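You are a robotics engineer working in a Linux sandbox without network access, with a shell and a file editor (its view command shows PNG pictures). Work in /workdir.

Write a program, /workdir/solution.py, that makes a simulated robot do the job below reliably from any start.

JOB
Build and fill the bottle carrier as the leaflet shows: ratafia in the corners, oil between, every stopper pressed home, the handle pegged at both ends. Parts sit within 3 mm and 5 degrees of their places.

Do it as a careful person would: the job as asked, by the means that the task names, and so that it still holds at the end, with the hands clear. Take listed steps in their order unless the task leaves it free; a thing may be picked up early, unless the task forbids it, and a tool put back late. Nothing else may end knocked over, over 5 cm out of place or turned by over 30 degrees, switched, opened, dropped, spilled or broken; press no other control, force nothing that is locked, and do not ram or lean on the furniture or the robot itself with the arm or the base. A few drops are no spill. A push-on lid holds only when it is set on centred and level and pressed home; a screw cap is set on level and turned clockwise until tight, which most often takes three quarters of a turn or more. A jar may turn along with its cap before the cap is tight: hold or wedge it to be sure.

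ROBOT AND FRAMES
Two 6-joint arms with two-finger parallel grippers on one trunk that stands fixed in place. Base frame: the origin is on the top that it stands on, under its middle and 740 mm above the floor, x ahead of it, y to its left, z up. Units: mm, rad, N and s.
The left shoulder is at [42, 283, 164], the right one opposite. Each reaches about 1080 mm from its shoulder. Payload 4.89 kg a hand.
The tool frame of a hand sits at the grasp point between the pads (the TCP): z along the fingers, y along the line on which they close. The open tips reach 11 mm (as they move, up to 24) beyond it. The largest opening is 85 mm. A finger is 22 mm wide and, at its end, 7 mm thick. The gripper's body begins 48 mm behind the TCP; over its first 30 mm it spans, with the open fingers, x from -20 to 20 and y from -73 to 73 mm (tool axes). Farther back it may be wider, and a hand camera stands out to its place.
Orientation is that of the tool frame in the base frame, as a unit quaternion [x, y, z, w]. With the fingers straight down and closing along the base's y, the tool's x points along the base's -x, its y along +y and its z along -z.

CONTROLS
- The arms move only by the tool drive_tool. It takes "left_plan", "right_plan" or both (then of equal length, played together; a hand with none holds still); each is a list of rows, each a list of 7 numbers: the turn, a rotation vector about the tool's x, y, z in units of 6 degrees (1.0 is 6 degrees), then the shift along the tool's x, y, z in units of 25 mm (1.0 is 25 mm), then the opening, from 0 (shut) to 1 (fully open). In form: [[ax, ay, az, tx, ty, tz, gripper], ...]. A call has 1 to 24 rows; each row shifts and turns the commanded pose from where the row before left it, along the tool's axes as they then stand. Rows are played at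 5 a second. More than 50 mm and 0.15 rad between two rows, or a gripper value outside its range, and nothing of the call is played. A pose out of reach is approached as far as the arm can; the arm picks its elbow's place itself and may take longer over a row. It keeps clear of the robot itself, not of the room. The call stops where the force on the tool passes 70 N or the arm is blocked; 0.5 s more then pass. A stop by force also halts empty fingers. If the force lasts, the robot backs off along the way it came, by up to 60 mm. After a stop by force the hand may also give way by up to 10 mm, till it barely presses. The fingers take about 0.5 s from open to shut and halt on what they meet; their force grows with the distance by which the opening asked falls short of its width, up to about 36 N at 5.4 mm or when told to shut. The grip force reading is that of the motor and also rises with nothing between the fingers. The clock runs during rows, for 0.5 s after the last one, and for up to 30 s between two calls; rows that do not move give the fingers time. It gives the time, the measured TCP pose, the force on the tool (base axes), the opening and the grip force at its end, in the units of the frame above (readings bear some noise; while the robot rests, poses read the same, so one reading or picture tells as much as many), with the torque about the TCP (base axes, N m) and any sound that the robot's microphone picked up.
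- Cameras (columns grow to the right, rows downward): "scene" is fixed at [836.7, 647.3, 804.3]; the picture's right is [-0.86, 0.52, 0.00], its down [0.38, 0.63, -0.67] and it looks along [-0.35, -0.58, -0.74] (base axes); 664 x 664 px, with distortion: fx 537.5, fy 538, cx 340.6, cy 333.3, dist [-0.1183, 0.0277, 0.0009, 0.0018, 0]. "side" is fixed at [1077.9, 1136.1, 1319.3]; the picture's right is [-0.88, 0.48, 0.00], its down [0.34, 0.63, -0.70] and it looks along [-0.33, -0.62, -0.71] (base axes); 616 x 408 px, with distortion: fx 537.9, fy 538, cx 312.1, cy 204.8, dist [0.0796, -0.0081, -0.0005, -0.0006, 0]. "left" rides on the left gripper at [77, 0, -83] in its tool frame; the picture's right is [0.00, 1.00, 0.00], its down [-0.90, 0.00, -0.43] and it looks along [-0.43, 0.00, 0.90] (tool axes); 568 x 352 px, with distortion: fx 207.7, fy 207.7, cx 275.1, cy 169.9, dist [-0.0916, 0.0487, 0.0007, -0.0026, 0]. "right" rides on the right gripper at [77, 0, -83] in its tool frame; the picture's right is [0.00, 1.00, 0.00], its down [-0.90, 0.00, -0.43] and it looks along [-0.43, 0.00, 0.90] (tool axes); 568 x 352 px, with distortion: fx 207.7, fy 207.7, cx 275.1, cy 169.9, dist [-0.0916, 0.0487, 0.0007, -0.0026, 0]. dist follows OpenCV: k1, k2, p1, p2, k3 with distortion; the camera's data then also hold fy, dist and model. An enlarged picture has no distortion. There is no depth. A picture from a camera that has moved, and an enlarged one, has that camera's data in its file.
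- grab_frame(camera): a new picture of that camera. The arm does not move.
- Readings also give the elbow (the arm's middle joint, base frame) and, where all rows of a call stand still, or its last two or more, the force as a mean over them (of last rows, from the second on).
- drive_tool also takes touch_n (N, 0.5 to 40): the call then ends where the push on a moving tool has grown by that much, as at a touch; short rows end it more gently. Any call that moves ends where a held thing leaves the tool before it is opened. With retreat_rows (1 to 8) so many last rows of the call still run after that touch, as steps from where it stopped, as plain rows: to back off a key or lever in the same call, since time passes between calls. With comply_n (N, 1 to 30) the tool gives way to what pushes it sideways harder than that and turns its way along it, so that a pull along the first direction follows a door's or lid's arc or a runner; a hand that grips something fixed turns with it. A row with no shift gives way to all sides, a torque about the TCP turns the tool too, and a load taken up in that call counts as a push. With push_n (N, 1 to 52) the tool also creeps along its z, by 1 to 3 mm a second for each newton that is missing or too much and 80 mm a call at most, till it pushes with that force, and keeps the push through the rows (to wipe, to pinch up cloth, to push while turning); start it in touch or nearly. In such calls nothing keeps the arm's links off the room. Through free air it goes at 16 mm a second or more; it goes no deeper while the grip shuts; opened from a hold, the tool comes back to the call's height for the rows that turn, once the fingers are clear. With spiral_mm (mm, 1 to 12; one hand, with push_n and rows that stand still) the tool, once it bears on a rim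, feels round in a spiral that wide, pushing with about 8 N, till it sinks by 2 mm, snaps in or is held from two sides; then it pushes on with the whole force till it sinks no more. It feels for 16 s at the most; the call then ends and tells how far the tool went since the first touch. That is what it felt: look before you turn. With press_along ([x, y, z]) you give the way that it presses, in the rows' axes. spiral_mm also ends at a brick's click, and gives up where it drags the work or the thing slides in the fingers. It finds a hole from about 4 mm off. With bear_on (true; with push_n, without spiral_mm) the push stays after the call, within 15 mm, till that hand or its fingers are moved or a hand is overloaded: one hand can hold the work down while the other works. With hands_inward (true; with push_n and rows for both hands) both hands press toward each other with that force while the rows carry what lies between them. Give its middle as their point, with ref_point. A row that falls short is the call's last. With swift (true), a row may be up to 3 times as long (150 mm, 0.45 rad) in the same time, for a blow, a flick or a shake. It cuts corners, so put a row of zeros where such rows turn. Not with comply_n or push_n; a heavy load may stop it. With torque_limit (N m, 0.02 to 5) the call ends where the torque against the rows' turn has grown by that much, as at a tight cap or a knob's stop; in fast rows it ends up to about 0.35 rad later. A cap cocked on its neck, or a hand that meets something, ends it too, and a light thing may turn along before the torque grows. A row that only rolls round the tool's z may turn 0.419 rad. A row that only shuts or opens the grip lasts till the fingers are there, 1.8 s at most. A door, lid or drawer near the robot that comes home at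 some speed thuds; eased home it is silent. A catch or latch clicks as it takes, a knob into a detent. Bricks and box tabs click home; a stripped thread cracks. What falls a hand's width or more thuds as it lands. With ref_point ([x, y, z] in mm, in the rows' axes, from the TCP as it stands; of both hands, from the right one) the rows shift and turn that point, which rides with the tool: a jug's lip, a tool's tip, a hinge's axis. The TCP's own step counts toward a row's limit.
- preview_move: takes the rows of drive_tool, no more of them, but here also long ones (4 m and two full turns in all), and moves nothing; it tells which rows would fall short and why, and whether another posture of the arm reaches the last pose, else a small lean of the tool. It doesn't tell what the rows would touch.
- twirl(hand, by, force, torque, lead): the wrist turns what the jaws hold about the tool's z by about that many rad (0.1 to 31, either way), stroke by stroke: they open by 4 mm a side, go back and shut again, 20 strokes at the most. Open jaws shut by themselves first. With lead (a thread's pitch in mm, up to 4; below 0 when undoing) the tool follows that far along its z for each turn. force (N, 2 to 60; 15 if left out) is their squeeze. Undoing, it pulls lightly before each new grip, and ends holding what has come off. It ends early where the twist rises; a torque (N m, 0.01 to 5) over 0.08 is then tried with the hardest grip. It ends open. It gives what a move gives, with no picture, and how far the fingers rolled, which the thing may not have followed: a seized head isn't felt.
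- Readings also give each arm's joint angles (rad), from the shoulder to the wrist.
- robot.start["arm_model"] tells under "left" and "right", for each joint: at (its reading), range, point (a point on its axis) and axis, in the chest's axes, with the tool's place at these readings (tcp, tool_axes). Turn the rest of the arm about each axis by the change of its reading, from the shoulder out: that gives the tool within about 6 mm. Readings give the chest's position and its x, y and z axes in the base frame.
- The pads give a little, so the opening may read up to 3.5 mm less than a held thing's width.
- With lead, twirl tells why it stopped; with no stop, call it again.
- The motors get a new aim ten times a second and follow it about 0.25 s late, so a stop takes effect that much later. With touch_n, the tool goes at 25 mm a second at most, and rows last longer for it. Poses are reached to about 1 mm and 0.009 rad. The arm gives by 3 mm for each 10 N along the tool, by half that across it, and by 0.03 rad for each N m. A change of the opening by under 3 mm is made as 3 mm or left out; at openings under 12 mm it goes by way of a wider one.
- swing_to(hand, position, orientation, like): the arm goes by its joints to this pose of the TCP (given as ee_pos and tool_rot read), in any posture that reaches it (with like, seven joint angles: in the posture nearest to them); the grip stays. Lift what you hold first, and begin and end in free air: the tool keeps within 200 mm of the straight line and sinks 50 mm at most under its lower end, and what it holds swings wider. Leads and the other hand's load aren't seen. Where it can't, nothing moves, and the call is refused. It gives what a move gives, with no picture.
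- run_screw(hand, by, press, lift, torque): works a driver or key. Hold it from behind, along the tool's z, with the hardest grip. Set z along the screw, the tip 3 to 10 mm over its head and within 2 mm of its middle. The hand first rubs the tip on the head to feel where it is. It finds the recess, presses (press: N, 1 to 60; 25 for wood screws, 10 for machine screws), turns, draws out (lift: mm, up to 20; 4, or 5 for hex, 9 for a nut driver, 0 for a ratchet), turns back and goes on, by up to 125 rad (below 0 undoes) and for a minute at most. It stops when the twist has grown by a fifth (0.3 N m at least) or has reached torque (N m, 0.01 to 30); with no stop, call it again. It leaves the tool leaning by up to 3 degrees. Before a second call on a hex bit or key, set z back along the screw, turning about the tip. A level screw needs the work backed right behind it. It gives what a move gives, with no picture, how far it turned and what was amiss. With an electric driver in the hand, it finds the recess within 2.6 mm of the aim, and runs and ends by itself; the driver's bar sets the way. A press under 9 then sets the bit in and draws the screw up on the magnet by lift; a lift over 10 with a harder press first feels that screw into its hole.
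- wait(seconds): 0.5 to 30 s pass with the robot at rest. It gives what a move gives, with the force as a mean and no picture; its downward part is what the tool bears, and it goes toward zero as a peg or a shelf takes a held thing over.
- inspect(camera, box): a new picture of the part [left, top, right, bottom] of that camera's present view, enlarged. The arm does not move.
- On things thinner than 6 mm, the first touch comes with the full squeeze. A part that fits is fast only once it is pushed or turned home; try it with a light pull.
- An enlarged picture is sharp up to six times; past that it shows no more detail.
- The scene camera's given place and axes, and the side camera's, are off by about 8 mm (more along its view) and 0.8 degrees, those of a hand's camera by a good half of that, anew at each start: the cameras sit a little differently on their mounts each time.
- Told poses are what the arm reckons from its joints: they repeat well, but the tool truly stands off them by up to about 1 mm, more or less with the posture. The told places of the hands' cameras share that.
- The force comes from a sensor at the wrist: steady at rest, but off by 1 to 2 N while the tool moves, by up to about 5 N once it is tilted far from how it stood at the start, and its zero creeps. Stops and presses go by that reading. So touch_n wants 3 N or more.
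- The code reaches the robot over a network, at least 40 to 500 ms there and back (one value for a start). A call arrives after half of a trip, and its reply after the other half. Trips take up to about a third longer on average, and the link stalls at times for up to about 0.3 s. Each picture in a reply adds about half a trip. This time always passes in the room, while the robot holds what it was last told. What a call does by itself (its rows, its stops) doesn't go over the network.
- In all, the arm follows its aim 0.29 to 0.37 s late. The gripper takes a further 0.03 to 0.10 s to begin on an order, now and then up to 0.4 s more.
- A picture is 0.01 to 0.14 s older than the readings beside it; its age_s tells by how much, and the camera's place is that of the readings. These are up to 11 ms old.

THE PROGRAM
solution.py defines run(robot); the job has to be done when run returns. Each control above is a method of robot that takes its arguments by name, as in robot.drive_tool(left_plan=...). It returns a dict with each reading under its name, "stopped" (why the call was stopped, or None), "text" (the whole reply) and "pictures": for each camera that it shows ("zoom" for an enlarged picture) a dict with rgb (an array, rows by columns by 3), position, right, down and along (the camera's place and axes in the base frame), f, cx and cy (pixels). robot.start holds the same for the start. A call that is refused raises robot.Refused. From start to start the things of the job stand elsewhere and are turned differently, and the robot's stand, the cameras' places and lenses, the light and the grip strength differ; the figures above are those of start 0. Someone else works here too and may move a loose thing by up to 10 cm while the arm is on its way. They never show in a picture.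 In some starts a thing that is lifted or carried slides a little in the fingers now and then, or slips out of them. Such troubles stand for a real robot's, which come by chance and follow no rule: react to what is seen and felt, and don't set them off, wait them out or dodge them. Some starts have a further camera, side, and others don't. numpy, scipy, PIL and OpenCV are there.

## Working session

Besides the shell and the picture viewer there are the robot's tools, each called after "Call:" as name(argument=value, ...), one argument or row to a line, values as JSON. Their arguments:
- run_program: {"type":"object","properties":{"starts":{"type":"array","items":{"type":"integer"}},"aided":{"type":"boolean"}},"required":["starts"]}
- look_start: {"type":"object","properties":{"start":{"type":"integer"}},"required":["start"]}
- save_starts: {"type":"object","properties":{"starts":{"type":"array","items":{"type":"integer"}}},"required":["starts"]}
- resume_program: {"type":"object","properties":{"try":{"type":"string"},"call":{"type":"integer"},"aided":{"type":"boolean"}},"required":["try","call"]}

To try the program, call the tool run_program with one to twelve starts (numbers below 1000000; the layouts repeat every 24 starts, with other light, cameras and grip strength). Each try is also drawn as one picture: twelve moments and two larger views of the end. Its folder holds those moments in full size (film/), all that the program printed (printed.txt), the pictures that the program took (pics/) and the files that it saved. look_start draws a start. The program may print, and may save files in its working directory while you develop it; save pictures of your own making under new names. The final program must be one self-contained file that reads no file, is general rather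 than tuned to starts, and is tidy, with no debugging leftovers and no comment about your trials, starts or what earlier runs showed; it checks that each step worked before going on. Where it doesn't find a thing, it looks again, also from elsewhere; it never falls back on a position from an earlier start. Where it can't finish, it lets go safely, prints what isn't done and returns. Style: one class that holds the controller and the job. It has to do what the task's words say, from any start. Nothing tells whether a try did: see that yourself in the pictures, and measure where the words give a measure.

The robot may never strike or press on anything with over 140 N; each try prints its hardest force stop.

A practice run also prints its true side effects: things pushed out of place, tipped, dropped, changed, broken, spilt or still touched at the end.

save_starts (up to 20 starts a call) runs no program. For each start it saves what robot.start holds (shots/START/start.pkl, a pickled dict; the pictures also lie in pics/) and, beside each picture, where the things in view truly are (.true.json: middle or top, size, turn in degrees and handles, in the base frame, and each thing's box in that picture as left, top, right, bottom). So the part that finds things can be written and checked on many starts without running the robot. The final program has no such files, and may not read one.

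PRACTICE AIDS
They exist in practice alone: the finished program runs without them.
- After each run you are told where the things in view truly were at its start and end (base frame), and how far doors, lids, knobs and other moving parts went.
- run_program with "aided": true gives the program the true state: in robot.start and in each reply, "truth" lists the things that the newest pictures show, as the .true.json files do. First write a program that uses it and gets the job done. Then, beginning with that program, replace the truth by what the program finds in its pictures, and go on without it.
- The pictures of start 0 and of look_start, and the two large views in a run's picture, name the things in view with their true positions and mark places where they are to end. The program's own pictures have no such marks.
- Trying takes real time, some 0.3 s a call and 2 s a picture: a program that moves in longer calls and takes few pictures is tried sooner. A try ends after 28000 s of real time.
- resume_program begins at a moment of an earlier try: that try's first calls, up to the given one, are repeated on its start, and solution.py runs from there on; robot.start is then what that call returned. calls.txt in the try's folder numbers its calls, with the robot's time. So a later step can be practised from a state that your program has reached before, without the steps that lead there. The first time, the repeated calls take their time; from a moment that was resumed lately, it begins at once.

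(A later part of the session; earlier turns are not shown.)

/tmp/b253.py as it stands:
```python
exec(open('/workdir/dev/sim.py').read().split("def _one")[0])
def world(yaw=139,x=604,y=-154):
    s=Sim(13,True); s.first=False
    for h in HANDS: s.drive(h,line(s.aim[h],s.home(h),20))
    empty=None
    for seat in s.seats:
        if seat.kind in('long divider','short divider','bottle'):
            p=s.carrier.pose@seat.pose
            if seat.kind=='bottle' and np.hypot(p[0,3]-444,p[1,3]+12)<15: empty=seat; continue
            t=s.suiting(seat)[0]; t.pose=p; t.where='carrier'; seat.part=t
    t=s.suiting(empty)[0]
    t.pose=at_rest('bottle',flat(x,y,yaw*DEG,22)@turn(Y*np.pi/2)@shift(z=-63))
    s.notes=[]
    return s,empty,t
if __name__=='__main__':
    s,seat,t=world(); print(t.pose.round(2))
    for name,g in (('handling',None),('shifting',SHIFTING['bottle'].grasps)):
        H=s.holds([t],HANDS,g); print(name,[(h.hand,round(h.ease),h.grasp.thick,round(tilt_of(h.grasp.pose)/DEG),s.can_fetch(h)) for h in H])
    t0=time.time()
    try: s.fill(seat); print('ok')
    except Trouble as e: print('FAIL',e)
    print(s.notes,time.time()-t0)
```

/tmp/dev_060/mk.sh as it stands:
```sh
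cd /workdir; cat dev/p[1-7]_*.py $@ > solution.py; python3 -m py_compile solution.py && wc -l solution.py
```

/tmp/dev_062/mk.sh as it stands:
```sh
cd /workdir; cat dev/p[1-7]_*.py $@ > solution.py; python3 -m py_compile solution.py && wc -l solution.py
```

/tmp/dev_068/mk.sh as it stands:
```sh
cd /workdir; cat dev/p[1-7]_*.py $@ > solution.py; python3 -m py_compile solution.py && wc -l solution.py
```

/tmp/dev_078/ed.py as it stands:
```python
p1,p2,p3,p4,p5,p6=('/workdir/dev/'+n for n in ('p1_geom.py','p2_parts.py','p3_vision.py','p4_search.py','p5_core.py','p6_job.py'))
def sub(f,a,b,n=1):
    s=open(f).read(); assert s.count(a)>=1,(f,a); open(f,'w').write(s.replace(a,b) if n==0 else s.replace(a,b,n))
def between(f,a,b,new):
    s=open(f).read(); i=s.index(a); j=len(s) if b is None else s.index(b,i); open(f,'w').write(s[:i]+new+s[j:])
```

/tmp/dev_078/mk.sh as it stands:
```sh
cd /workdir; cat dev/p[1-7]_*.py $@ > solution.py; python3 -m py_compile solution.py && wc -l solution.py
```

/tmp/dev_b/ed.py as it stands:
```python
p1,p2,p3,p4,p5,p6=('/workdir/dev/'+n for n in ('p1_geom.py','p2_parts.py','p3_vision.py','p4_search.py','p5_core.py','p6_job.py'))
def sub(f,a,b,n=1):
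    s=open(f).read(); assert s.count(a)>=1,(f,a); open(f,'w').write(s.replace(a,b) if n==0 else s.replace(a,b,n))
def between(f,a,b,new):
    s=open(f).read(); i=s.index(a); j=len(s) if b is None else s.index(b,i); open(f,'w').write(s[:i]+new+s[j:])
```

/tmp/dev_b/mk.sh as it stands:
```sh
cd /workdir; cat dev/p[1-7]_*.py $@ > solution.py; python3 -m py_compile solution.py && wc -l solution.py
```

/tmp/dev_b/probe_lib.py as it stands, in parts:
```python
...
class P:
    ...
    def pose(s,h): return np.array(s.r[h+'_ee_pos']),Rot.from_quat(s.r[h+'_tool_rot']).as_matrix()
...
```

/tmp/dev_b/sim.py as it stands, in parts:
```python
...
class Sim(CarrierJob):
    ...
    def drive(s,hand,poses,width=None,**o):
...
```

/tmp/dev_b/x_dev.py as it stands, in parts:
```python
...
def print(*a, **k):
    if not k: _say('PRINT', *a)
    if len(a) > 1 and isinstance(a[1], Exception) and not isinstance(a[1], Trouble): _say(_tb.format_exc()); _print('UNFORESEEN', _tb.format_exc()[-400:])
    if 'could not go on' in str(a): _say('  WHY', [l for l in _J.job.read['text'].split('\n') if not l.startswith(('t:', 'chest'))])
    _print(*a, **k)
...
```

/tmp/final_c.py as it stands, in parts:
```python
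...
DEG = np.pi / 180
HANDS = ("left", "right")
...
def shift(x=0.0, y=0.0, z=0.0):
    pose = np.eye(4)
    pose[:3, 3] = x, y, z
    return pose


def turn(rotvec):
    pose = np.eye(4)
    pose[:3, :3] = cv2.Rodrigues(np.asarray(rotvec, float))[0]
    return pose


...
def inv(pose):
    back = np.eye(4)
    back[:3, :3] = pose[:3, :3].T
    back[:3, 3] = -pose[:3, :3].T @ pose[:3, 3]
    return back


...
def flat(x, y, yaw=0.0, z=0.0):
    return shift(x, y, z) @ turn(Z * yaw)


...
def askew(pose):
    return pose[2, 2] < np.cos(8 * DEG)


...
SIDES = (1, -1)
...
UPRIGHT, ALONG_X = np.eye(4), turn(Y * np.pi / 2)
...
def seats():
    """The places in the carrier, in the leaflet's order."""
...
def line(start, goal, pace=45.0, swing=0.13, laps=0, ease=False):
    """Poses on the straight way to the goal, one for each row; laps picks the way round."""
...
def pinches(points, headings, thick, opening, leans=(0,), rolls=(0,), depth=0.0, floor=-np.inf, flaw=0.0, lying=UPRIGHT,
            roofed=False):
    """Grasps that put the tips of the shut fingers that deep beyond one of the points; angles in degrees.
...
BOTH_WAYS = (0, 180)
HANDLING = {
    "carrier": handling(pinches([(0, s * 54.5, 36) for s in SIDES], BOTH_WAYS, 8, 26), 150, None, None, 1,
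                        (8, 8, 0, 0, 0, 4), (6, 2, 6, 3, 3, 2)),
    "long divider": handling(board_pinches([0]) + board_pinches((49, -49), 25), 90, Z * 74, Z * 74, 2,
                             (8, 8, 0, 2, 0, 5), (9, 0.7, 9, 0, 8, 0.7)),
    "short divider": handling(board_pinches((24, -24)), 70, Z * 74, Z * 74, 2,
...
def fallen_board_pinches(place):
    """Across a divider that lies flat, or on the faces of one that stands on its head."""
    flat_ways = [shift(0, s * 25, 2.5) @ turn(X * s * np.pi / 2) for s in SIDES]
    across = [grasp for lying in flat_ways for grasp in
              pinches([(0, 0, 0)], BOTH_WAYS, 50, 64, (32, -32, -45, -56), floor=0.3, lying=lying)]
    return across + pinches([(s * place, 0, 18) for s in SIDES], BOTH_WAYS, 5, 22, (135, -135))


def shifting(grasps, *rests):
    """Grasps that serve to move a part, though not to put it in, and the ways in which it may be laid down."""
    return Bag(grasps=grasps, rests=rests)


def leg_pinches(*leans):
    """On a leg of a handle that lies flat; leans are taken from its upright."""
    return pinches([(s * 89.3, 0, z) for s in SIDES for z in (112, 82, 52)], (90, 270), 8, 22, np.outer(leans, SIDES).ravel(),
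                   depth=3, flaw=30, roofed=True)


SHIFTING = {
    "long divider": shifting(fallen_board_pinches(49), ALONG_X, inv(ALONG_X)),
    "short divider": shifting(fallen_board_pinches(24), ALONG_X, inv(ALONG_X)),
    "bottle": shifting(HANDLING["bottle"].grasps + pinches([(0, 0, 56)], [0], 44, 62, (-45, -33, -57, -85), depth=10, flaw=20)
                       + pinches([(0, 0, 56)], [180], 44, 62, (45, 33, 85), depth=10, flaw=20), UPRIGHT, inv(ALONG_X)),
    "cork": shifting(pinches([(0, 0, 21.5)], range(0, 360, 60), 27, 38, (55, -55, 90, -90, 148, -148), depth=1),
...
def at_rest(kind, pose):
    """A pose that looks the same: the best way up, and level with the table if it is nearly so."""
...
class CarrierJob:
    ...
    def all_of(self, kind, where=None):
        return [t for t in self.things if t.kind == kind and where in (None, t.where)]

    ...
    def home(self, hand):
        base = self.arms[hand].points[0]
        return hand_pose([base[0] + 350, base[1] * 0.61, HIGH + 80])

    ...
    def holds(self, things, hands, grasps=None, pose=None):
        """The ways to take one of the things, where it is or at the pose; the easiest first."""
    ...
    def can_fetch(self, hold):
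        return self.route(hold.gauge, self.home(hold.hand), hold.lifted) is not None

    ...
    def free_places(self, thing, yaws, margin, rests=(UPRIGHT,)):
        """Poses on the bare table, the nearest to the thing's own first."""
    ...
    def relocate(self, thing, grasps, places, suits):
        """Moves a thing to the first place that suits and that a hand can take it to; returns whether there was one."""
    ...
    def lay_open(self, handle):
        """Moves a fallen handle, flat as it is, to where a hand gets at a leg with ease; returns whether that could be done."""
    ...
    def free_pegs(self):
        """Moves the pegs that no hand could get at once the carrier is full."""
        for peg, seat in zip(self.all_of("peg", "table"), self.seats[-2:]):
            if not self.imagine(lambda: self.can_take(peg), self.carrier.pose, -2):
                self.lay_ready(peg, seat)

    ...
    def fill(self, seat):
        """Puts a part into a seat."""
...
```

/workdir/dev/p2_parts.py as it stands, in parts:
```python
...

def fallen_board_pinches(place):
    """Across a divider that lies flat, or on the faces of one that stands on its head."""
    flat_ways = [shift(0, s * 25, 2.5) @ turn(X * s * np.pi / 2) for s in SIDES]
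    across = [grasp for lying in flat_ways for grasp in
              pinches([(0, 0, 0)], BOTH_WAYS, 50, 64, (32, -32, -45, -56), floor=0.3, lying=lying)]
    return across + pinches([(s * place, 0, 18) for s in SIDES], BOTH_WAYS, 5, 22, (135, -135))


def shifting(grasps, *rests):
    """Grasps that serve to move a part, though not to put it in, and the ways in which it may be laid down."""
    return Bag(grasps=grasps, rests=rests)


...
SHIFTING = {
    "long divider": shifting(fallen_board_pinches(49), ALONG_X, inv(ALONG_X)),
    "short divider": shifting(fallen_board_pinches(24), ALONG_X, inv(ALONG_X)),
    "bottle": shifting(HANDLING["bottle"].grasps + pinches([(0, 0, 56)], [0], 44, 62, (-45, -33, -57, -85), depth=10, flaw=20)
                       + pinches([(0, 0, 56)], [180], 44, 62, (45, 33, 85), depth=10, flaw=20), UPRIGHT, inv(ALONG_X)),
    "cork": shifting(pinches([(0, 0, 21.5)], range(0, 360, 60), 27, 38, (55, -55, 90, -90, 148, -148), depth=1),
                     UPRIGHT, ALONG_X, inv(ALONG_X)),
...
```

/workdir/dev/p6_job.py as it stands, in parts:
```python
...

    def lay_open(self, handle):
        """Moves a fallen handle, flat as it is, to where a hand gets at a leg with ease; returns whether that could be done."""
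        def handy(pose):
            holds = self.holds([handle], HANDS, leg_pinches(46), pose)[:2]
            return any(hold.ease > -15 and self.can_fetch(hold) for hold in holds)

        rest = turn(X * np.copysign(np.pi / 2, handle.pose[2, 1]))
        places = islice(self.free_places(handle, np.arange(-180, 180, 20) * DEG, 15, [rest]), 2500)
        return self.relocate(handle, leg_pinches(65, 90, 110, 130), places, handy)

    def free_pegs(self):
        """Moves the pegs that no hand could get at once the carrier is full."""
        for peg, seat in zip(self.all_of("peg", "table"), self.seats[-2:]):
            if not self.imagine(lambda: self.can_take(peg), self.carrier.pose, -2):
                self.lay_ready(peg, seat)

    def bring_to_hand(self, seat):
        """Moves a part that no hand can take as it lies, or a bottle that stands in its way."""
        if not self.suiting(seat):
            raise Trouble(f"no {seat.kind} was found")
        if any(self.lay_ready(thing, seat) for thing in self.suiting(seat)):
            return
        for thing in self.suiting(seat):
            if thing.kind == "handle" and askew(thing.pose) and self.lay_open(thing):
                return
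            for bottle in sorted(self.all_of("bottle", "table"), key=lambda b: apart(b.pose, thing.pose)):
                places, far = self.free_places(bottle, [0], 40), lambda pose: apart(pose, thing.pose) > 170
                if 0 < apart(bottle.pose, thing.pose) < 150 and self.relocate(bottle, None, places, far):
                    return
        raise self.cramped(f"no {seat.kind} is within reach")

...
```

View /tmp/m.png

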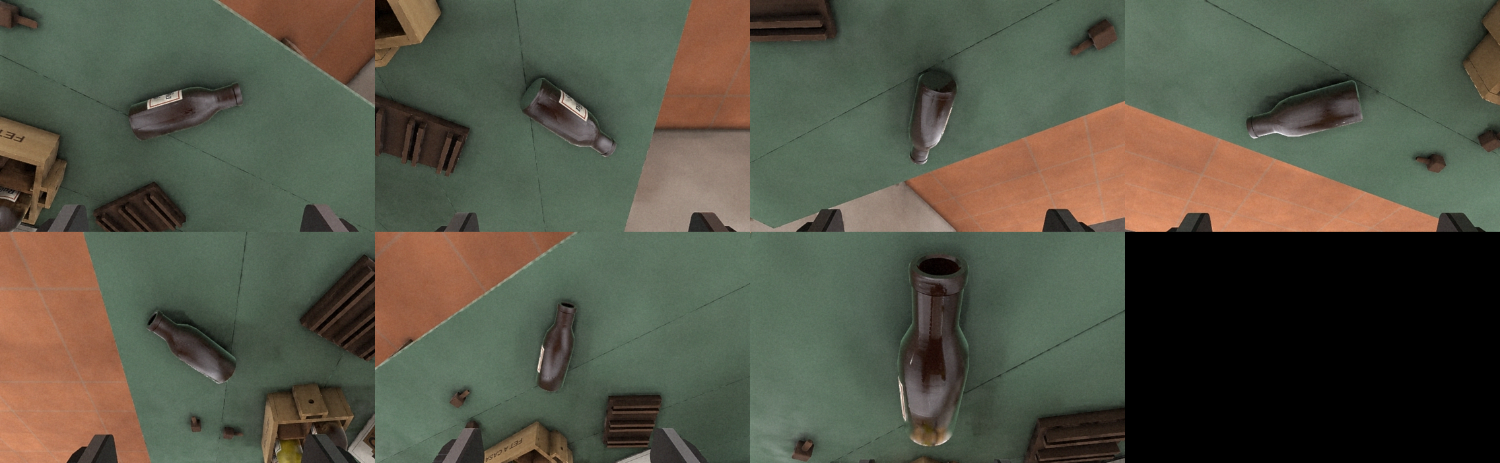

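```bash
cd /workdir; cp -r dev /tmp/dev_c; python3 - <<'E'
exec(open('/workdir/dev/ed.py').read())
import glob
f=[g for g in (p1,p2,p3,p4,p5,p6) if 'def fallen_board_pinches' in open(g).read()][0]
between(f,'def fallen_board_pinches(place):','def shifting(','''def fallen_board_pinches(place, end):
    """Across a divider that lies flat, best at its middle, or on the faces of one that stands on its head."""
    flat_ways = [shift(0, s * 25, 2.5) @ turn(X * s * np.pi / 2) for s in SIDES]
    across = [grasp for lying in flat_ways for x in (0, end, -end) for grasp in
              pinches([(x, 0, 0)], BOTH_WAYS, 50, 64, (32, -32, -45, -56), floor=0.3, flaw=25 * bool(x), lying=lying)]
    return across + pinches([(s * place, 0, 18) for s in SIDES], BOTH_WAYS, 5, 22, (135, -135))


def body_pinches(*leans):
    """On the body of a bottle that lies on its side; leans are taken from its upright."""
    return [grasp for heading, sign in zip(BOTH_WAYS, (-1, 1)) for grasp in
            pinches([(0, 0, 56)], [heading], 44, 62, sign * np.array(leans), depth=10, flaw=20)]


''')
sub(f,'fallen_board_pinches(49)','fallen_board_pinches(49, 64)')
sub(f,'fallen_board_pinches(24)','fallen_board_pinches(24, 38)')
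between(f,'    "bottle": shifting(','    "cork": shifting(','''    "bottle": shifting(HANDLING["bottle"].grasps + body_pinches(45, 33, 57, 85), UPRIGHT, inv(ALONG_X)),
''')
between(p6,'    def lay_open(self, handle):','    def free_pegs(','''    def lay_open(self, thing):
        """Moves a fallen handle or bottle, flat as it is, to where a hand can stand it up; returns whether that could be done."""
        def handy(pose):
            return any(hold.ease > least and self.can_fetch(hold) for hold in self.holds([thing], HANDS, righting, pose)[:2])

        if thing.kind == "bottle":
            moving, righting, least, rest = body_pinches(85, 70, 100), body_pinches(45), -2, inv(ALONG_X)
        else:
            moving, righting, least = leg_pinches(65, 90, 110, 130), leg_pinches(46), -15
            rest = turn(X * np.copysign(np.pi / 2, thing.pose[2, 1]))
        places = islice(self.free_places(thing, np.arange(-180, 180, 20) * DEG, 15, [rest]), 2500)
        return self.relocate(thing, moving, places, handy)

''')
sub(p6,'if thing.kind == "handle" and askew(thing.pose) and self.lay_open(thing):','if thing.kind in ("handle", "bottle") and askew(thing.pose) and self.lay_open(thing):')
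E
cat > /tmp/b253c.py <<'E'
exec(open('/tmp/b253.py').read().split("if __name__")[0])
for yaw,x,y in eval(sys.argv[1]):
    s,seat,t=world(yaw,x,y); t0=time.time(); print('CASE',yaw,x,y)
    try: s.fill(seat); print('ok')
    except Trouble as e: print('FAIL',e)
    print(s.notes,round(time.time()-t0),flush=True)
E
cat > /tmp/b259.py <<'E'
exec(open('/workdir/dev/sim.py').read().split("def _one")[0])
s=Sim(19,True); s.first=False
for h in HANDS: s.drive(h,line(s.aim[h],s.home(h),20))
c=s.carrier.pose; s.carrier.pose=flat(391,-61,104*DEG,c[2,3]); s.notes=[]
t=s.all_of('long divider')[0]
t.pose=at_rest('long divider',flat(418,-308,98*DEG,27)@turn(X*np.pi/2)@shift(z=-25)); print(t.pose.round(2))
H=s.holds([t],HANDS,SHIFTING['long divider'].grasps); print([(h.hand,round(h.ease),round(h.grasp.pose[0,3]),s.can_fetch(h)) for h in H])
t0=time.time()
try: s.fill(s.seats[0]); print('ok')
except Trouble as e: print('FAIL',e)
print(s.notes,round(time.time()-t0))
E
export OMP_NUM_THREADS=1; (timeout 100 python3 /tmp/b259.py > /tmp/o1 2>&1 &) ; timeout 100 python3 /tmp/b253c.py "[(-41,604,-154)]"; sleep 1; cat /tmp/o1
```

```text
CASE -41 604 -154
    PICK right bottle (556.5 -112.7 22.0 | 75.57 tilt 90.00) heading -41 lean 80 cpu 38
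    NOTE moved bottle 0mm 0deg
    PICK left bottle (556.5 -112.7 22.0 | -144.43 tilt 90.00) heading -144 lean 45 cpu 40
ok
['moved bottle 0mm 0deg'] 41
```

```bash
cd /workdir; grep -A9 -H "PICK .* bottle .*t\(8[0-9]\|9[0-9]\)\." runs/*/log.txt | grep "PICK\|w 0 \|PRINT\|SETDOWN" | cut -c6-150 | tail -40; sleep 20; cat /tmp/o1
```

```text
050_start69/log.txt: 675.6 #245 PICK right bottle (648.9 -191.7 22.0|-154.3 t90.0) heading -89 tilt 45 cpu 56
050_start69/log.txt- 705.5 #254   drive right {} w 0 -> 24.1 (646.7 -69.6 25.2|91.1 t44.8) F [3.3 1.1 0.2]  
050_start69/log.txt:1174.1 #428 PICK right bottle (519.5 -178.2 22.0|140.5 t90.0) heading 24 tilt 45 cpu 132
050_start69/log.txt-1194.7 #434   drive right {} w 0 -> 43.9 (577.8 -152.1 30.5|-156.5 t44.9) F [3.5 1.0 -0.3]  
050_start69/log.txt-1197.1 #435 SETDOWN right (519.5 -178.2 0.0|140.5 t0.0)
[[   0.14    0.      0.99  393.24]
 [  -0.99   -0.      0.14 -311.48]
 [   0.     -1.      0.     27.  ]
 [   0.      0.      0.      1.  ]]
[('right', -1, -75, True), ('right', -2, -75, True), ('right', -16, -79, True), ('left', -20, -79, True), ('left', -25, -75, True), ('right', -26, 53, True), ('right', -26, 53, True), ('left', -28, -75, True)]
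    PICK right long divider (393.2 -311.5 27.0 | -82.00 tilt 90.00) heading 98 lean 90 cpu 39
    NOTE moved long divider 102mm 88deg
    PICK right long divider (393.2 -221.5 76.6 | 38.00 tilt 90.00) heading 38 lean 40 cpu 58
ok
['moved long divider 102mm 88deg'] 54
```

```bash
cd /workdir; awk '$1>=670' runs/050_start69/log.txt | grep "PICK\|w 0 \|PRINT\|SETDOWN\|slide_in" | cut -c1-150 | head -24; grep -n "ALONG_X\|rests" dev/p*.py | cut -c1-170
```

```text
 671.0 #241   slide_in True short -0.03
 675.6 #245 PICK right bottle (648.9 -191.7 22.0|-154.3 t90.0) heading -89 tilt 45 cpu 56
 705.5 #254   drive right {} w 0 -> 24.1 (646.7 -69.6 25.2|91.1 t44.8) F [3.3 1.1 0.2]  
 737.2 #265   slide_in True short 2.40
 741.8 #269 PICK right bottle (520.8 -207.1 0.0|0.0 t0.0) heading -0 tilt 0 cpu 65
 776.1 #283   drive right {} w 0 -> 24.8 (522.2 -207.3 123.9|-179.7 t0.2) F [0.1 0.1 0.6]  
 783.6 #286 PRINT Trouble: test drop
 983.5 #355 PICK right bottle (466.9 -433.4 0.0|0.0 t0.0) heading -30 tilt 0 cpu 110
1013.1 #361   drive right {} w 0 -> 24.8 (467.2 -433.4 124.0|150.1 t0.1) F [-0.6 -0.5 2.0]  
1047.0 #375   slide_in True short 0.70
1051.6 #379 PICK right bottle (643.3 170.4 0.0|0.0 t0.0) heading 30 tilt 0 cpu 118
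1074.3 #386   drive right {} w 0 -> 24.4 (644.0 171.7 124.5|-150.1 t0.2) F [0.2 -0.4 1.7]  
1108.3 #399   slide_in True short 0.73
1112.8 #403 PICK right bottle (487.4 119.2 0.0|0.0 t0.0) heading 30 tilt 0 cpu 124
1134.6 #410   drive right {} w 0 -> 24.8 (487.9 120.0 122.9|-149.9 t0.1) F [-1.0 0.8 1.4]  
1169.6 #424   slide_in True short 1.25
1174.1 #428 PICK right bottle (519.5 -178.2 22.0|140.5 t90.0) heading 24 tilt 45 cpu 132
1194.7 #434   drive right {} w 0 -> 43.9 (577.8 -152.1 30.5|-156.5 t44.9) F [3.5 1.0 -0.3]  
1197.1 #435 SETDOWN right (519.5 -178.2 0.0|140.5 t0.0)
1218.5 #443 PICK right bottle (521.3 -179.8 0.0|140.5 t0.0) heading 21 tilt 0 cpu 136
1243.8 #453   drive right {} w 0 -> 24.8 (521.2 -178.6 124.2|-159.3 t0.1) F [0.5 -1.1 1.3]  
1277.0 #467   slide_in True short 1.67
dev/p2_parts.py:10:UPRIGHT, ALONG_X = np.eye(4), turn(Y * np.pi / 2)
dev/p2_parts.py:55:    bar = shift(z=BAR_HEIGHT) @ ALONG_X
dev/p2_parts.py:62:    rows = [moved(ALONG_X, lathe([(3.5, 9.5), (3.5, PIN_TIP - 3), (2, PIN_TIP), (0, PIN_TIP)], 1, facets=32))]
dev/p2_parts.py:67:    return shape([block(-9, 9, -9, 9, -9, 9)] + placed(ALONG_X, [drum(3.5, 9, PIN_TIP)]), np.vstack(rows))
dev/p2_parts.py:98:HOLE = Bag(blocks=[], tone=None, edges=moved(shift(x=9) @ inv(ALONG_X), ring(3.85)))
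dev/p2_parts.py:292:def shifting(grasps, *rests):
dev/p2_parts.py:294:    return Bag(grasps=grasps, rests=rests)
dev/p2_parts.py:304:    "long divider": shifting(fallen_board_pinches(49, 64), ALONG_X, inv(ALONG_X)),
dev/p2_parts.py:305:    "short divider": shifting(fallen_board_pinches(24, 38), ALONG_X, inv(ALONG_X)),
dev/p2_parts.py:306:    "bottle": shifting(HANDLING["bottle"].grasps + body_pinches(45, 33, 57, 85), UPRIGHT, inv(ALONG_X)),
dev/p2_parts.py:308:                     UPRIGHT, ALONG_X, inv(ALONG_X)),
dev/p4_search.py:226:    """Turns and places that put one of the points into the cloud; in most, the part rests square on the table or in a holder."""
dev/p6_job.py:276:    def free_places(self, thing, yaws, margin, rests=(UPRIGHT,)):
dev/p6_job.py:282:        steps = [(x, y, yaw, rest) for x in ways for y in ways for yaw in yaws for rest in rests]
dev/p6_job.py:384:        rests = way.rests if askew(thing.pose) else way.rests[:1]
dev/p6_job.py:385:        places = islice(self.free_places(thing, np.arange(-180, 180, 30) * DEG, 25, rests), 2500 * len(rests))
dev/p6_job.py:395:            moving, righting, least, rest = body_pinches(85, 70, 100), body_pinches(45), -2, inv(ALONG_X)
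```

```bash
cd /workdir; sh dev/mk.sh; diff /tmp/final_c.py solution.py; cp solution.py /tmp/final_d.py; awk 'length>130' solution.py; python3 -m pyflakes solution.py 2>&1 | head -5; pgrep -u agent -a python | head
```

```text
2172 solution.py
510,511c510,511
< def fallen_board_pinches(place):
<     """Across a divider that lies flat, or on the faces of one that stands on its head."""
---
> def fallen_board_pinches(place, end):
>     """Across a divider that lies flat, best at its middle, or on the faces of one that stands on its head."""
513,514c513,514
<     across = [grasp for lying in flat_ways for grasp in
<               pinches([(0, 0, 0)], BOTH_WAYS, 50, 64, (32, -32, -45, -56), floor=0.3, lying=lying)]
---
>     across = [grasp for lying in flat_ways for x in (0, end, -end) for grasp in
>               pinches([(x, 0, 0)], BOTH_WAYS, 50, 64, (32, -32, -45, -56), floor=0.3, flaw=25 * bool(x), lying=lying)]
517a518,523
> def body_pinches(*leans):
>     """On the body of a bottle that lies on its side; leans are taken from its upright."""
>     return [grasp for heading, sign in zip(BOTH_WAYS, (-1, 1)) for grasp in
>             pinches([(0, 0, 56)], [heading], 44, 62, sign * np.array(leans), depth=10, flaw=20)]
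> 
> 
530,533c536,538
<     "long divider": shifting(fallen_board_pinches(49), ALONG_X, inv(ALONG_X)),
<     "short divider": shifting(fallen_board_pinches(24), ALONG_X, inv(ALONG_X)),
<     "bottle": shifting(HANDLING["bottle"].grasps + pinches([(0, 0, 56)], [0], 44, 62, (-45, -33, -57, -85), depth=10, flaw=20)
<                        + pinches([(0, 0, 56)], [180], 44, 62, (45, 33, 85), depth=10, flaw=20), UPRIGHT, inv(ALONG_X)),
---
>     "long divider": shifting(fallen_board_pinches(49, 64), ALONG_X, inv(ALONG_X)),
>     "short divider": shifting(fallen_board_pinches(24, 38), ALONG_X, inv(ALONG_X)),
>     "bottle": shifting(HANDLING["bottle"].grasps + body_pinches(45, 33, 57, 85), UPRIGHT, inv(ALONG_X)),
1811,1812c1816,1817
<     def lay_open(self, handle):
<         """Moves a fallen handle, flat as it is, to where a hand gets at a leg with ease; returns whether that could be done."""
---
>     def lay_open(self, thing):
>         """Moves a fallen handle or bottle, flat as it is, to where a hand can stand it up; returns whether that could be done."""
1814,1815c1819
<             holds = self.holds([handle], HANDS, leg_pinches(46), pose)[:2]
<             return any(hold.ease > -15 and self.can_fetch(hold) for hold in holds)
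---
>             return any(hold.ease > least and self.can_fetch(hold) for hold in self.holds([thing], HANDS, righting, pose)[:2])
1817,1819c1821,1827
<         rest = turn(X * np.copysign(np.pi / 2, handle.pose[2, 1]))
<         places = islice(self.free_places(handle, np.arange(-180, 180, 20) * DEG, 15, [rest]), 2500)
<         return self.relocate(handle, leg_pinches(65, 90, 110, 130), places, handy)
---
>         if thing.kind == "bottle":
>             moving, righting, least, rest = body_pinches(85, 70, 100), body_pinches(45), -2, inv(ALONG_X)
>         else:
>             moving, righting, least = leg_pinches(65, 90, 110, 130), leg_pinches(46), -15
>             rest = turn(X * np.copysign(np.pi / 2, thing.pose[2, 1]))
>         places = islice(self.free_places(thing, np.arange(-180, 180, 20) * DEG, 15, [rest]), 2500)
>         return self.relocate(thing, moving, places, handy)
1834c1842
<             if thing.kind == "handle" and askew(thing.pose) and self.lay_open(thing):
---
>             if thing.kind in ("handle", "bottle") and askew(thing.pose) and self.lay_open(thing):
python3.13: No module named pyflakes
```

Call:
run_program(
  starts=[253,259,272,273,274,275,276,277],
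)

```text
start 253: the program ran to its end; ended at 1376 s after 626 calls; force stops 0; side effects: none; picture: runs/087_start253/film.png
truly, at the start (base frame, mm): wooden bottle carrier middle [412.0, 37.0, 29.0], turned 97.0 degrees; long divider middle [358.0, -172.0, 37.0], turned 61.0 degrees; short divider middle [437.0, -215.0, 37.0], turned 61.0 degrees; short divider middle [397.0, -193.0, 37.0], turned 61.0 degrees; small ratafia bottle middle [547.0, -101.0, 63.0], turned 88.0 degrees; small oil bottle middle [579.0, -201.0, 63.0], turned 80.0 degrees; small ratafia bottle middle [569.0, -299.0, 63.0], turned 69.0 degrees; small ratafia bottle middle [501.0, 197.0, 63.0], turned 100.0 degrees; small oil bottle middle [533.0, 336.0, 63.0], turned 104.0 degrees; small ratafia bottle middle [600.0, 283.0, 63.0], turned 83.0 degrees; carrier handle middle [334.0, 439.0, 100.0], turned -153.0 degrees; handle peg middle [525.0, 74.0, 9.0], turned -10.0 degrees; handle peg middle [601.0, 36.0, 9.0], turned 100.0 degrees; cork stopper middle [399.0, 189.0, 21.0], turned 82.0 degrees; cork stopper middle [406.0, 237.0, 21.0], turned 82.0 degrees; cork stopper middle [413.0, 284.0, 21.0], turned 82.0 degrees
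truly, at the end (base frame, mm): wooden bottle carrier middle [412.0, 38.0, 29.0], turned 98.0 degrees; long divider middle [412.0, 38.0, 31.0], turned 98.0 degrees; short divider middle [408.0, 64.0, 31.0], turned 8.0 degrees; short divider middle [416.0, 11.0, 31.0], turned 8.0 degrees; small ratafia bottle middle [394.0, -19.0, 69.0], turned 127.0 degrees; small oil bottle middle [385.0, 34.0, 69.0], turned 117.0 degrees; small ratafia bottle middle [446.0, -11.0, 69.0], turned 78.0 degrees; small ratafia bottle middle [431.0, 95.0, 69.0], turned 108.0 degrees; small oil bottle middle [438.0, 41.0, 69.0], turned -149.0 degrees; small ratafia bottle middle [380.0, 87.0, 69.0], turned 31.0 degrees; carrier handle middle [412.0, 38.0, 100.0], turned 98.0 degrees; handle peg middle [426.0, -61.0, 35.0], turned -82.0 degrees; handle peg middle [398.0, 136.0, 35.0], turned 98.0 degrees; cork stopper middle [446.0, -11.0, 132.0], turned 88.0 degrees; cork stopper middle [431.0, 95.0, 132.0], turned 149.0 degrees; cork stopper middle [385.0, 34.0, 132.0], turned 0.0 degrees
Trouble: the bottle slipped out of the fingers
The carrier is built and filled.

start 259: the program ran to its end; ended at 587 s after 220 calls; force stops 0; side effects: none; picture: runs/087_start259/film.png
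truly, at the start (base frame, mm): wooden bottle carrier middle [431.0, -102.0, 29.0], turned 64.0 degrees; long divider middle [403.0, -327.0, 37.0], turned 97.0 degrees; short divider middle [493.0, -316.0, 37.0], turned 97.0 degrees; short divider middle [448.0, -321.0, 37.0], turned 97.0 degrees; small ratafia bottle middle [577.0, -272.0, 63.0], turned 30.0 degrees; small oil bottle middle [622.0, -358.0, 63.0], turned -3.0 degrees; small ratafia bottle middle [550.0, -448.0, 63.0], turned 72.0 degrees; small ratafia bottle middle [503.0, 66.0, 63.0], turned 108.0 degrees; small oil bottle middle [485.0, 188.0, 63.0], turned -7.0 degrees; small ratafia bottle middle [581.0, 92.0, 63.0], turned 111.0 degrees; carrier handle middle [496.0, 319.0, 100.0], turned 163.0 degrees; handle peg middle [561.0, -128.0, 9.0], turned 79.0 degrees; handle peg middle [661.0, -132.0, 9.0], turned 87.0 degrees; cork stopper middle [394.0, 84.0, 21.0], turned 83.0 degrees; cork stopper middle [400.0, 132.0, 21.0], turned 83.0 degrees; cork stopper middle [405.0, 179.0, 21.0], turned 83.0 degrees
truly, at the end (base frame, mm): wooden bottle carrier middle [427.0, -62.0, 29.0], turned 72.0 degrees; long divider middle [367.0, -339.0, 9.0], turned 103.0 degrees; short divider middle [493.0, -316.0, 37.0], turned 97.0 degrees; short divider middle [448.0, -321.0, 37.0], turned 97.0 degrees; small ratafia bottle middle [577.0, -272.0, 63.0], turned 30.0 degrees; small oil bottle middle [622.0, -358.0, 63.0], turned -3.0 degrees; small ratafia bottle middle [550.0, -448.0, 63.0], turned 72.0 degrees; small ratafia bottle middle [503.0, 66.0, 63.0], turned 108.0 degrees; small oil bottle middle [485.0, 188.0, 63.0], turned -7.0 degrees; small ratafia bottle middle [581.0, 92.0, 63.0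], turned 111.0 degrees; carrier handle middle [496.0, 319.0, 100.0], turned 163.0 degrees; handle peg middle [561.0, -128.0, 9.0], turned 79.0 degrees; handle peg middle [661.0, -132.0, 9.0], turned 87.0 degrees; cork stopper middle [394.0, 84.0, 21.0], turned 83.0 degrees; cork stopper middle [400.0, 132.0, 21.0], turned 83.0 degrees; cork stopper middle [405.0, 179.0, 21.0], turned 83.0 degrees
Trouble: the fingers met something on the way to the carrier
Trouble: the long divider slipped out of the fingers
Trouble: no long divider is within reach
Trouble: no long divider is within reach
Not done: long divider not in place; short divider not in place; short divider not in place; bottle not in place; bottle not in place; bottle not in place; bottle not in place; bottle not in place; bottle not in place; cork not in place; cork not in place; cork not in place; cork not in place; cork not in place; cork not in place; handle not in place; peg not in place; peg not in place

start 272: the program ran to its end; ended at 1329 s after 546 calls; force stops 0; side effects: none; picture: runs/087_start272/film.png
truly, at the start (base frame, mm): wooden bottle carrier middle [483.0, -8.0, 29.0], turned 73.0 degrees; long divider middle [351.0, -234.0, 37.0], turned 96.0 degrees; short divider middle [441.0, -225.0, 37.0], turned 96.0 degrees; short divider middle [396.0, -229.0, 37.0], turned 96.0 degrees; small ratafia bottle middle [573.0, -170.0, 63.0], turned -22.0 degrees; small oil bottle middle [646.0, -185.0, 63.0], turned 84.0 degrees; small ratafia bottle middle [568.0, -325.0, 63.0], turned 122.0 degrees; small ratafia bottle middle [493.0, 178.0, 63.0], turned 104.0 degrees; small oil bottle middle [585.0, 280.0, 63.0], turned 102.0 degrees; small ratafia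 bottle middle [482.0, 246.0, 63.0], turned 89.0 degrees; carrier handle middle [462.0, 415.0, 100.0], turned 164.0 degrees; handle peg middle [618.0, -54.0, 9.0], turned -53.0 degrees; handle peg middle [639.0, 65.0, 9.0], turned 84.0 degrees; cork stopper middle [405.0, 207.0, 21.0], turned 84.0 degrees; cork stopper middle [410.0, 255.0, 21.0], turned 84.0 degrees; cork stopper middle [416.0, 303.0, 21.0], turned 84.0 degrees
truly, at the end (base frame, mm): wooden bottle carrier middle [482.0, -7.0, 29.0], turned 53.0 degrees; long divider middle [482.0, -7.0, 31.0], turned 52.0 degrees; short divider middle [498.0, 14.0, 31.0], turned -37.0 degrees; short divider middle [466.0, -28.0, 31.0], turned -37.0 degrees; small ratafia bottle middle [428.0, -32.0, 69.0], turned 30.0 degrees; small oil bottle middle [504.0, -22.0, 69.0], turned 106.0 degrees; small ratafia bottle middle [470.0, -65.0, 69.0], turned 175.0 degrees; small ratafia bottle middle [535.0, 19.0, 69.0], turned 159.0 degrees; small oil bottle middle [461.0, 9.0, 69.0], turned 65.0 degrees; small ratafia bottle middle [493.0, 52.0, 69.0], turned 111.0 degrees; carrier handle middle [482.0, -7.0, 100.0], turned -127.0 degrees; handle peg middle [422.0, -85.0, 35.0], turned -128.0 degrees; handle peg middle [542.0, 72.0, 35.0], turned 53.0 degrees; cork stopper middle [428.0, -32.0, 132.0], turned 16.0 degrees; cork stopper middle [535.0, 19.0, 132.0], turned -44.0 degrees; cork stopper middle [461.0, 9.0, 132.0], turned 16.0 degrees
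The carrier is built and filled.

start 273: the program ran to its end; ended at 1550 s after 631 calls; force stops 0; side effects: none; picture: runs/087_start273/film.png
truly, at the start (base frame, mm): wooden bottle carrier middle [430.0, -53.0, 29.0], turned 80.0 degrees; long divider middle [391.0, -261.0, 37.0], turned 98.0 degrees; short divider middle [480.0, -248.0, 37.0], turned 98.0 degrees; short divider middle [436.0, -255.0, 37.0], turned 98.0 degrees; small ratafia bottle middle [572.0, -212.0, 63.0], turned 102.0 degrees; small oil bottle middle [612.0, -281.0, 63.0], turned 76.0 degrees; small ratafia bottle middle [593.0, -378.0, 63.0], turned 117.0 degrees; small ratafia bottle middle [494.0, 105.0, 63.0], turned -11.0 degrees; small oil bottle middle [587.0, 241.0, 63.0], turned -145.0 degrees; small ratafia bottle middle [475.0, 249.0, 63.0], turned 93.0 degrees; carrier handle middle [429.0, 368.0, 100.0], turned -175.0 degrees; handle peg middle [656.0, -30.0, 9.0], turned -124.0 degrees; handle peg middle [618.0, 45.0, 9.0], turned 106.0 degrees; cork stopper middle [404.0, 140.0, 21.0], turned 86.0 degrees; cork stopper middle [407.0, 188.0, 21.0], turned 86.0 degrees; cork stopper middle [410.0, 235.0, 21.0], turned 86.0 degrees
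truly, at the end (base frame, mm): wooden bottle carrier middle [431.0, -53.0, 29.0], turned 80.0 degrees; long divider middle [431.0, -53.0, 31.0], turned -100.0 degrees; short divider middle [426.0, -79.0, 31.0], turned 170.0 degrees; short divider middle [435.0, -27.0, 31.0], turned 169.0 degrees; small ratafia bottle middle [466.0, -6.0, 69.0], turned -178.0 degrees; small oil bottle middle [404.0, -48.0, 69.0], turned 95.0 degrees; small ratafia bottle middle [447.0, -111.0, 69.0], turned -134.0 degrees; small ratafia bottle middle [395.0, -100.0, 69.0], turned -21.0 degrees; small oil bottle middle [456.0, -58.0, 69.0], turned 175.0 degrees; small ratafia bottle middle [414.0, 3.0, 69.0], turned 23.0 degrees; carrier handle middle [431.0, -54.0, 100.0], turned 80.0 degrees; handle peg middle [413.0, -151.0, 35.0], turned -100.0 degrees; handle peg middle [449.0, 44.0, 35.0], turned 80.0 degrees; cork stopper middle [414.0, 3.0, 132.0], turned 34.0 degrees; cork stopper middle [456.0, -58.0, 132.0], turned 45.0 degrees; cork stopper middle [404.0, -48.0, 132.0], turned 15.0 degrees
Trouble: the cork slipped out of the fingers
Trouble: no cork was found
The carrier is built and filled.

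start 274: the program ran to its end; ended at 1424 s after 531 calls; force stops 0; side effects: none; picture: runs/087_start274/film.png
truly, at the start (base frame, mm): wooden bottle carrier middle [469.0, -5.0, 29.0], turned 87.0 degrees; long divider middle [347.0, -217.0, 37.0], turned 89.0 degrees; short divider middle [437.0, -219.0, 37.0], turned 89.0 degrees; short divider middle [392.0, -218.0, 37.0], turned 89.0 degrees; small ratafia bottle middle [531.0, -161.0, 63.0], turned 68.0 degrees; small oil bottle middle [624.0, -162.0, 63.0], turned 106.0 degrees; small ratafia bottle middle [428.0, -335.0, 63.0], turned -20.0 degrees; small ratafia bottle middle [497.0, 165.0, 63.0], turned 83.0 degrees; small oil bottle middle [593.0, 279.0, 63.0], turned 89.0 degrees; small ratafia bottle middle [493.0, 284.0, 63.0], turned 109.0 degrees; carrier handle middle [329.0, 331.0, 100.0], turned 180.0 degrees; handle peg middle [628.0, 18.0, 9.0], turned -164.0 degrees; handle peg middle [587.0, 134.0, 9.0], turned 86.0 degrees; cork stopper middle [401.0, 152.0, 21.0], turned 89.0 degrees; cork stopper middle [402.0, 200.0, 21.0], turned 89.0 degrees; cork stopper middle [403.0, 248.0, 21.0], turned 89.0 degrees
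truly, at the end (base frame, mm): wooden bottle carrier middle [470.0, -5.0, 29.0], turned 87.0 degrees; long divider middle [470.0, -5.0, 31.0], turned 87.0 degrees; short divider middle [471.0, 22.0, 31.0], turned 177.0 degrees; short divider middle [468.0, -31.0, 31.0], turned 177.0 degrees; small ratafia bottle middle [440.0, -56.0, 69.0], turned 126.0 degrees; small oil bottle middle [496.0, -5.0, 69.0], turned 133.0 degrees; small ratafia bottle middle [499.0, 47.0, 69.0], turned -24.0 degrees; small ratafia bottle middle [494.0, -59.0, 69.0], turned 79.0 degrees; small oil bottle middle [444.0, -3.0, 69.0], turned 56.0 degrees; small ratafia bottle middle [447.0, 50.0, 69.0], turned 46.0 degrees; carrier handle middle [470.0, -5.0, 100.0], turned -93.0 degrees; handle peg middle [464.0, -104.0, 35.0], turned -93.0 degrees; handle peg middle [475.0, 94.0, 35.0], turned 87.0 degrees; cork stopper middle [499.0, 47.0, 132.0], turned 85.0 degrees; cork stopper middle [447.0, 50.0, 132.0], turned -5.0 degrees; cork stopper middle [444.0, -3.0, 132.0], turned -5.0 degrees
The carrier is built and filled.

start 275: the program ran to its end; ended at 1190 s after 530 calls; force stops 0; side effects: none; picture: runs/087_start275/film.png
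truly, at the start (base frame, mm): wooden bottle carrier middle [432.0, -25.0, 29.0], turned 93.0 degrees; long divider middle [349.0, -270.0, 37.0], turned 94.0 degrees; short divider middle [438.0, -265.0, 37.0], turned 94.0 degrees; short divider middle [394.0, -267.0, 37.0], turned 94.0 degrees; small ratafia bottle middle [645.0, -99.0, 63.0], turned 99.0 degrees; small oil bottle middle [609.0, -248.0, 63.0], turned 61.0 degrees; small ratafia bottle middle [501.0, -334.0, 63.0], turned 118.0 degrees; small ratafia bottle middle [528.0, 144.0, 63.0], turned 92.0 degrees; small oil bottle middle [512.0, 220.0, 63.0], turned -154.0 degrees; small ratafia bottle middle [620.0, 152.0, 63.0], turned -106.0 degrees; carrier handle middle [365.0, 389.0, 100.0], turned -178.0 degrees; handle peg middle [658.0, -28.0, 9.0], turned -65.0 degrees; handle peg middle [651.0, 71.0, 9.0], turned 58.0 degrees; cork stopper middle [406.0, 122.0, 21.0], turned 91.0 degrees; cork stopper middle [405.0, 170.0, 21.0], turned 91.0 degrees; cork stopper middle [404.0, 218.0, 21.0], turned 91.0 degrees
truly, at the end (base frame, mm): wooden bottle carrier middle [432.0, -24.0, 29.0], turned 93.0 degrees; long divider middle [432.0, -24.0, 31.0], turned -87.0 degrees; short divider middle [434.0, -51.0, 31.0], turned 4.0 degrees; short divider middle [431.0, 3.0, 31.0], turned -177.0 degrees; small ratafia bottle middle [409.0, -78.0, 69.0], turned 133.0 degrees; small oil bottle middle [406.0, -25.0, 69.0], turned 95.0 degrees; small ratafia bottle middle [401.0, 27.0, 69.0], turned -179.0 degrees; small ratafia bottle middle [462.0, -75.0, 69.0], turned 125.0 degrees; small oil bottle middle [459.0, -21.0, 69.0], turned 180.0 degrees; small ratafia bottle middle [455.0, 31.0, 69.0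], turned 167.0 degrees; carrier handle middle [432.0, -24.0, 100.0], turned 93.0 degrees; handle peg middle [438.0, -123.0, 35.0], turned -87.0 degrees; handle peg middle [427.0, 76.0, 35.0], turned 93.0 degrees; cork stopper middle [409.0, -78.0, 132.0], turned 95.0 degrees; cork stopper middle [401.0, 27.0, 132.0], turned 35.0 degrees; cork stopper middle [406.0, -25.0, 132.0], turned 95.0 degrees
The carrier is built and filled.

start 276: the program ran to its end; ended at 1204 s after 536 calls; force stops 0; side effects: none; picture: runs/087_start276/film.png
truly, at the start (base frame, mm): wooden bottle carrier middle [449.0, 38.0, 29.0], turned 109.0 degrees; long divider middle [364.0, -172.0, 37.0], turned 94.0 degrees; short divider middle [454.0, -165.0, 37.0], turned 94.0 degrees; short divider middle [409.0, -168.0, 37.0], turned 94.0 degrees; small ratafia bottle middle [606.0, -112.0, 63.0], turned 98.0 degrees; small oil bottle middle [510.0, -186.0, 63.0], turned 90.0 degrees; small ratafia bottle middle [460.0, -279.0, 63.0], turned 124.0 degrees; small ratafia bottle middle [478.0, 212.0, 63.0], turned 75.0 degrees; small oil bottle middle [510.0, 345.0, 63.0], turned 76.0 degrees; small ratafia bottle middle [649.0, 232.0, 63.0], turned -127.0 degrees; carrier handle middle [419.0, 441.0, 100.0], turned -168.0 degrees; handle peg middle [662.0, 8.0, 9.0], turned -121.0 degrees; handle peg middle [613.0, 72.0, 9.0], turned -139.0 degrees; cork stopper middle [380.0, 198.0, 21.0], turned 89.0 degrees; cork stopper middle [380.0, 246.0, 21.0], turned 89.0 degrees; cork stopper middle [381.0, 294.0, 21.0], turned 89.0 degrees
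truly, at the end (base frame, mm): wooden bottle carrier middle [451.0, 37.0, 29.0], turned 110.0 degrees; long divider middle [451.0, 37.0, 31.0], turned 109.0 degrees; short divider middle [459.0, 12.0, 31.0], turned 20.0 degrees; short divider middle [442.0, 62.0, 31.0], turned 19.0 degrees; small ratafia bottle middle [494.0, -4.0, 69.0], turned 89.0 degrees; small oil bottle middle [476.0, 46.0, 69.0], turned 139.0 degrees; small ratafia bottle middle [459.0, 97.0, 69.0], turned 144.0 degrees; small ratafia bottle middle [444.0, -22.0, 69.0], turned 34.0 degrees; small oil bottle middle [427.0, 29.0, 69.0], turned 34.0 degrees; small ratafia bottle middle [409.0, 79.0, 69.0], turned -167.0 degrees; carrier handle middle [451.0, 37.0, 100.0], turned 110.0 degrees; handle peg middle [418.0, 131.0, 35.0], turned 110.0 degrees; handle peg middle [484.0, -56.0, 35.0], turned -71.0 degrees; cork stopper middle [444.0, -22.0, 132.0], turned 79.0 degrees; cork stopper middle [459.0, 97.0, 132.0], turned 109.0 degrees; cork stopper middle [427.0, 29.0, 132.0], turned 19.0 degrees
The carrier is built and filled.

start 277: the program ran to its end; ended at 1224 s after 551 calls; force stops 0; side effects: none; picture: runs/087_start277/film.png
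truly, at the start (base frame, mm): wooden bottle carrier middle [412.0, 37.0, 29.0], turned 97.0 degrees; long divider middle [358.0, -172.0, 37.0], turned 61.0 degrees; short divider middle [437.0, -215.0, 37.0], turned 61.0 degrees; short divider middle [397.0, -194.0, 37.0], turned 61.0 degrees; small ratafia bottle middle [547.0, -101.0, 63.0], turned 88.0 degrees; small oil bottle middle [579.0, -201.0, 63.0], turned 80.0 degrees; small ratafia bottle middle [569.0, -299.0, 63.0], turned 69.0 degrees; small ratafia bottle middle [501.0, 196.0, 63.0], turned 100.0 degrees; small oil bottle middle [533.0, 336.0, 63.0], turned 104.0 degrees; small ratafia bottle middle [600.0, 283.0, 63.0], turned 83.0 degrees; carrier handle middle [334.0, 439.0, 100.0], turned -153.0 degrees; handle peg middle [525.0, 74.0, 9.0], turned -10.0 degrees; handle peg middle [601.0, 36.0, 9.0], turned 100.0 degrees; cork stopper middle [399.0, 189.0, 21.0], turned 82.0 degrees; cork stopper middle [406.0, 237.0, 21.0], turned 82.0 degrees; cork stopper middle [413.0, 284.0, 21.0], turned 82.0 degrees
truly, at the end (base frame, mm): wooden bottle carrier middle [409.0, 41.0, 29.0], turned 95.0 degrees; long divider middle [409.0, 41.0, 31.0], turned 95.0 degrees; short divider middle [406.0, 67.0, 31.0], turned 5.0 degrees; short divider middle [411.0, 14.0, 31.0], turned 5.0 degrees; small ratafia bottle middle [387.0, -14.0, 69.0], turned 124.0 degrees; small oil bottle middle [435.0, 43.0, 69.0], turned 114.0 degrees; small ratafia bottle middle [440.0, -10.0, 69.0], turned 75.0 degrees; small ratafia bottle middle [431.0, 96.0, 69.0], turned 15.0 degrees; small oil bottle middle [382.0, 39.0, 69.0], turned 81.0 degrees; small ratafia bottle middle [377.0, 92.0, 69.0], turned 27.0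 degrees; carrier handle middle [409.0, 41.0, 100.0], turned 95.0 degrees; handle peg middle [417.0, -58.0, 35.0], turned -85.0 degrees; handle peg middle [400.0, 140.0, 35.0], turned 95.0 degrees; cork stopper middle [440.0, -10.0, 132.0], turned 86.0 degrees; cork stopper middle [431.0, 96.0, 132.0], turned -3.0 degrees; cork stopper middle [382.0, 39.0, 132.0], turned -3.0 degrees
The carrier is built and filled.
```

```bash
cd /workdir; cmp solution.py /tmp/final_d.py && echo same
```

```text
same
```

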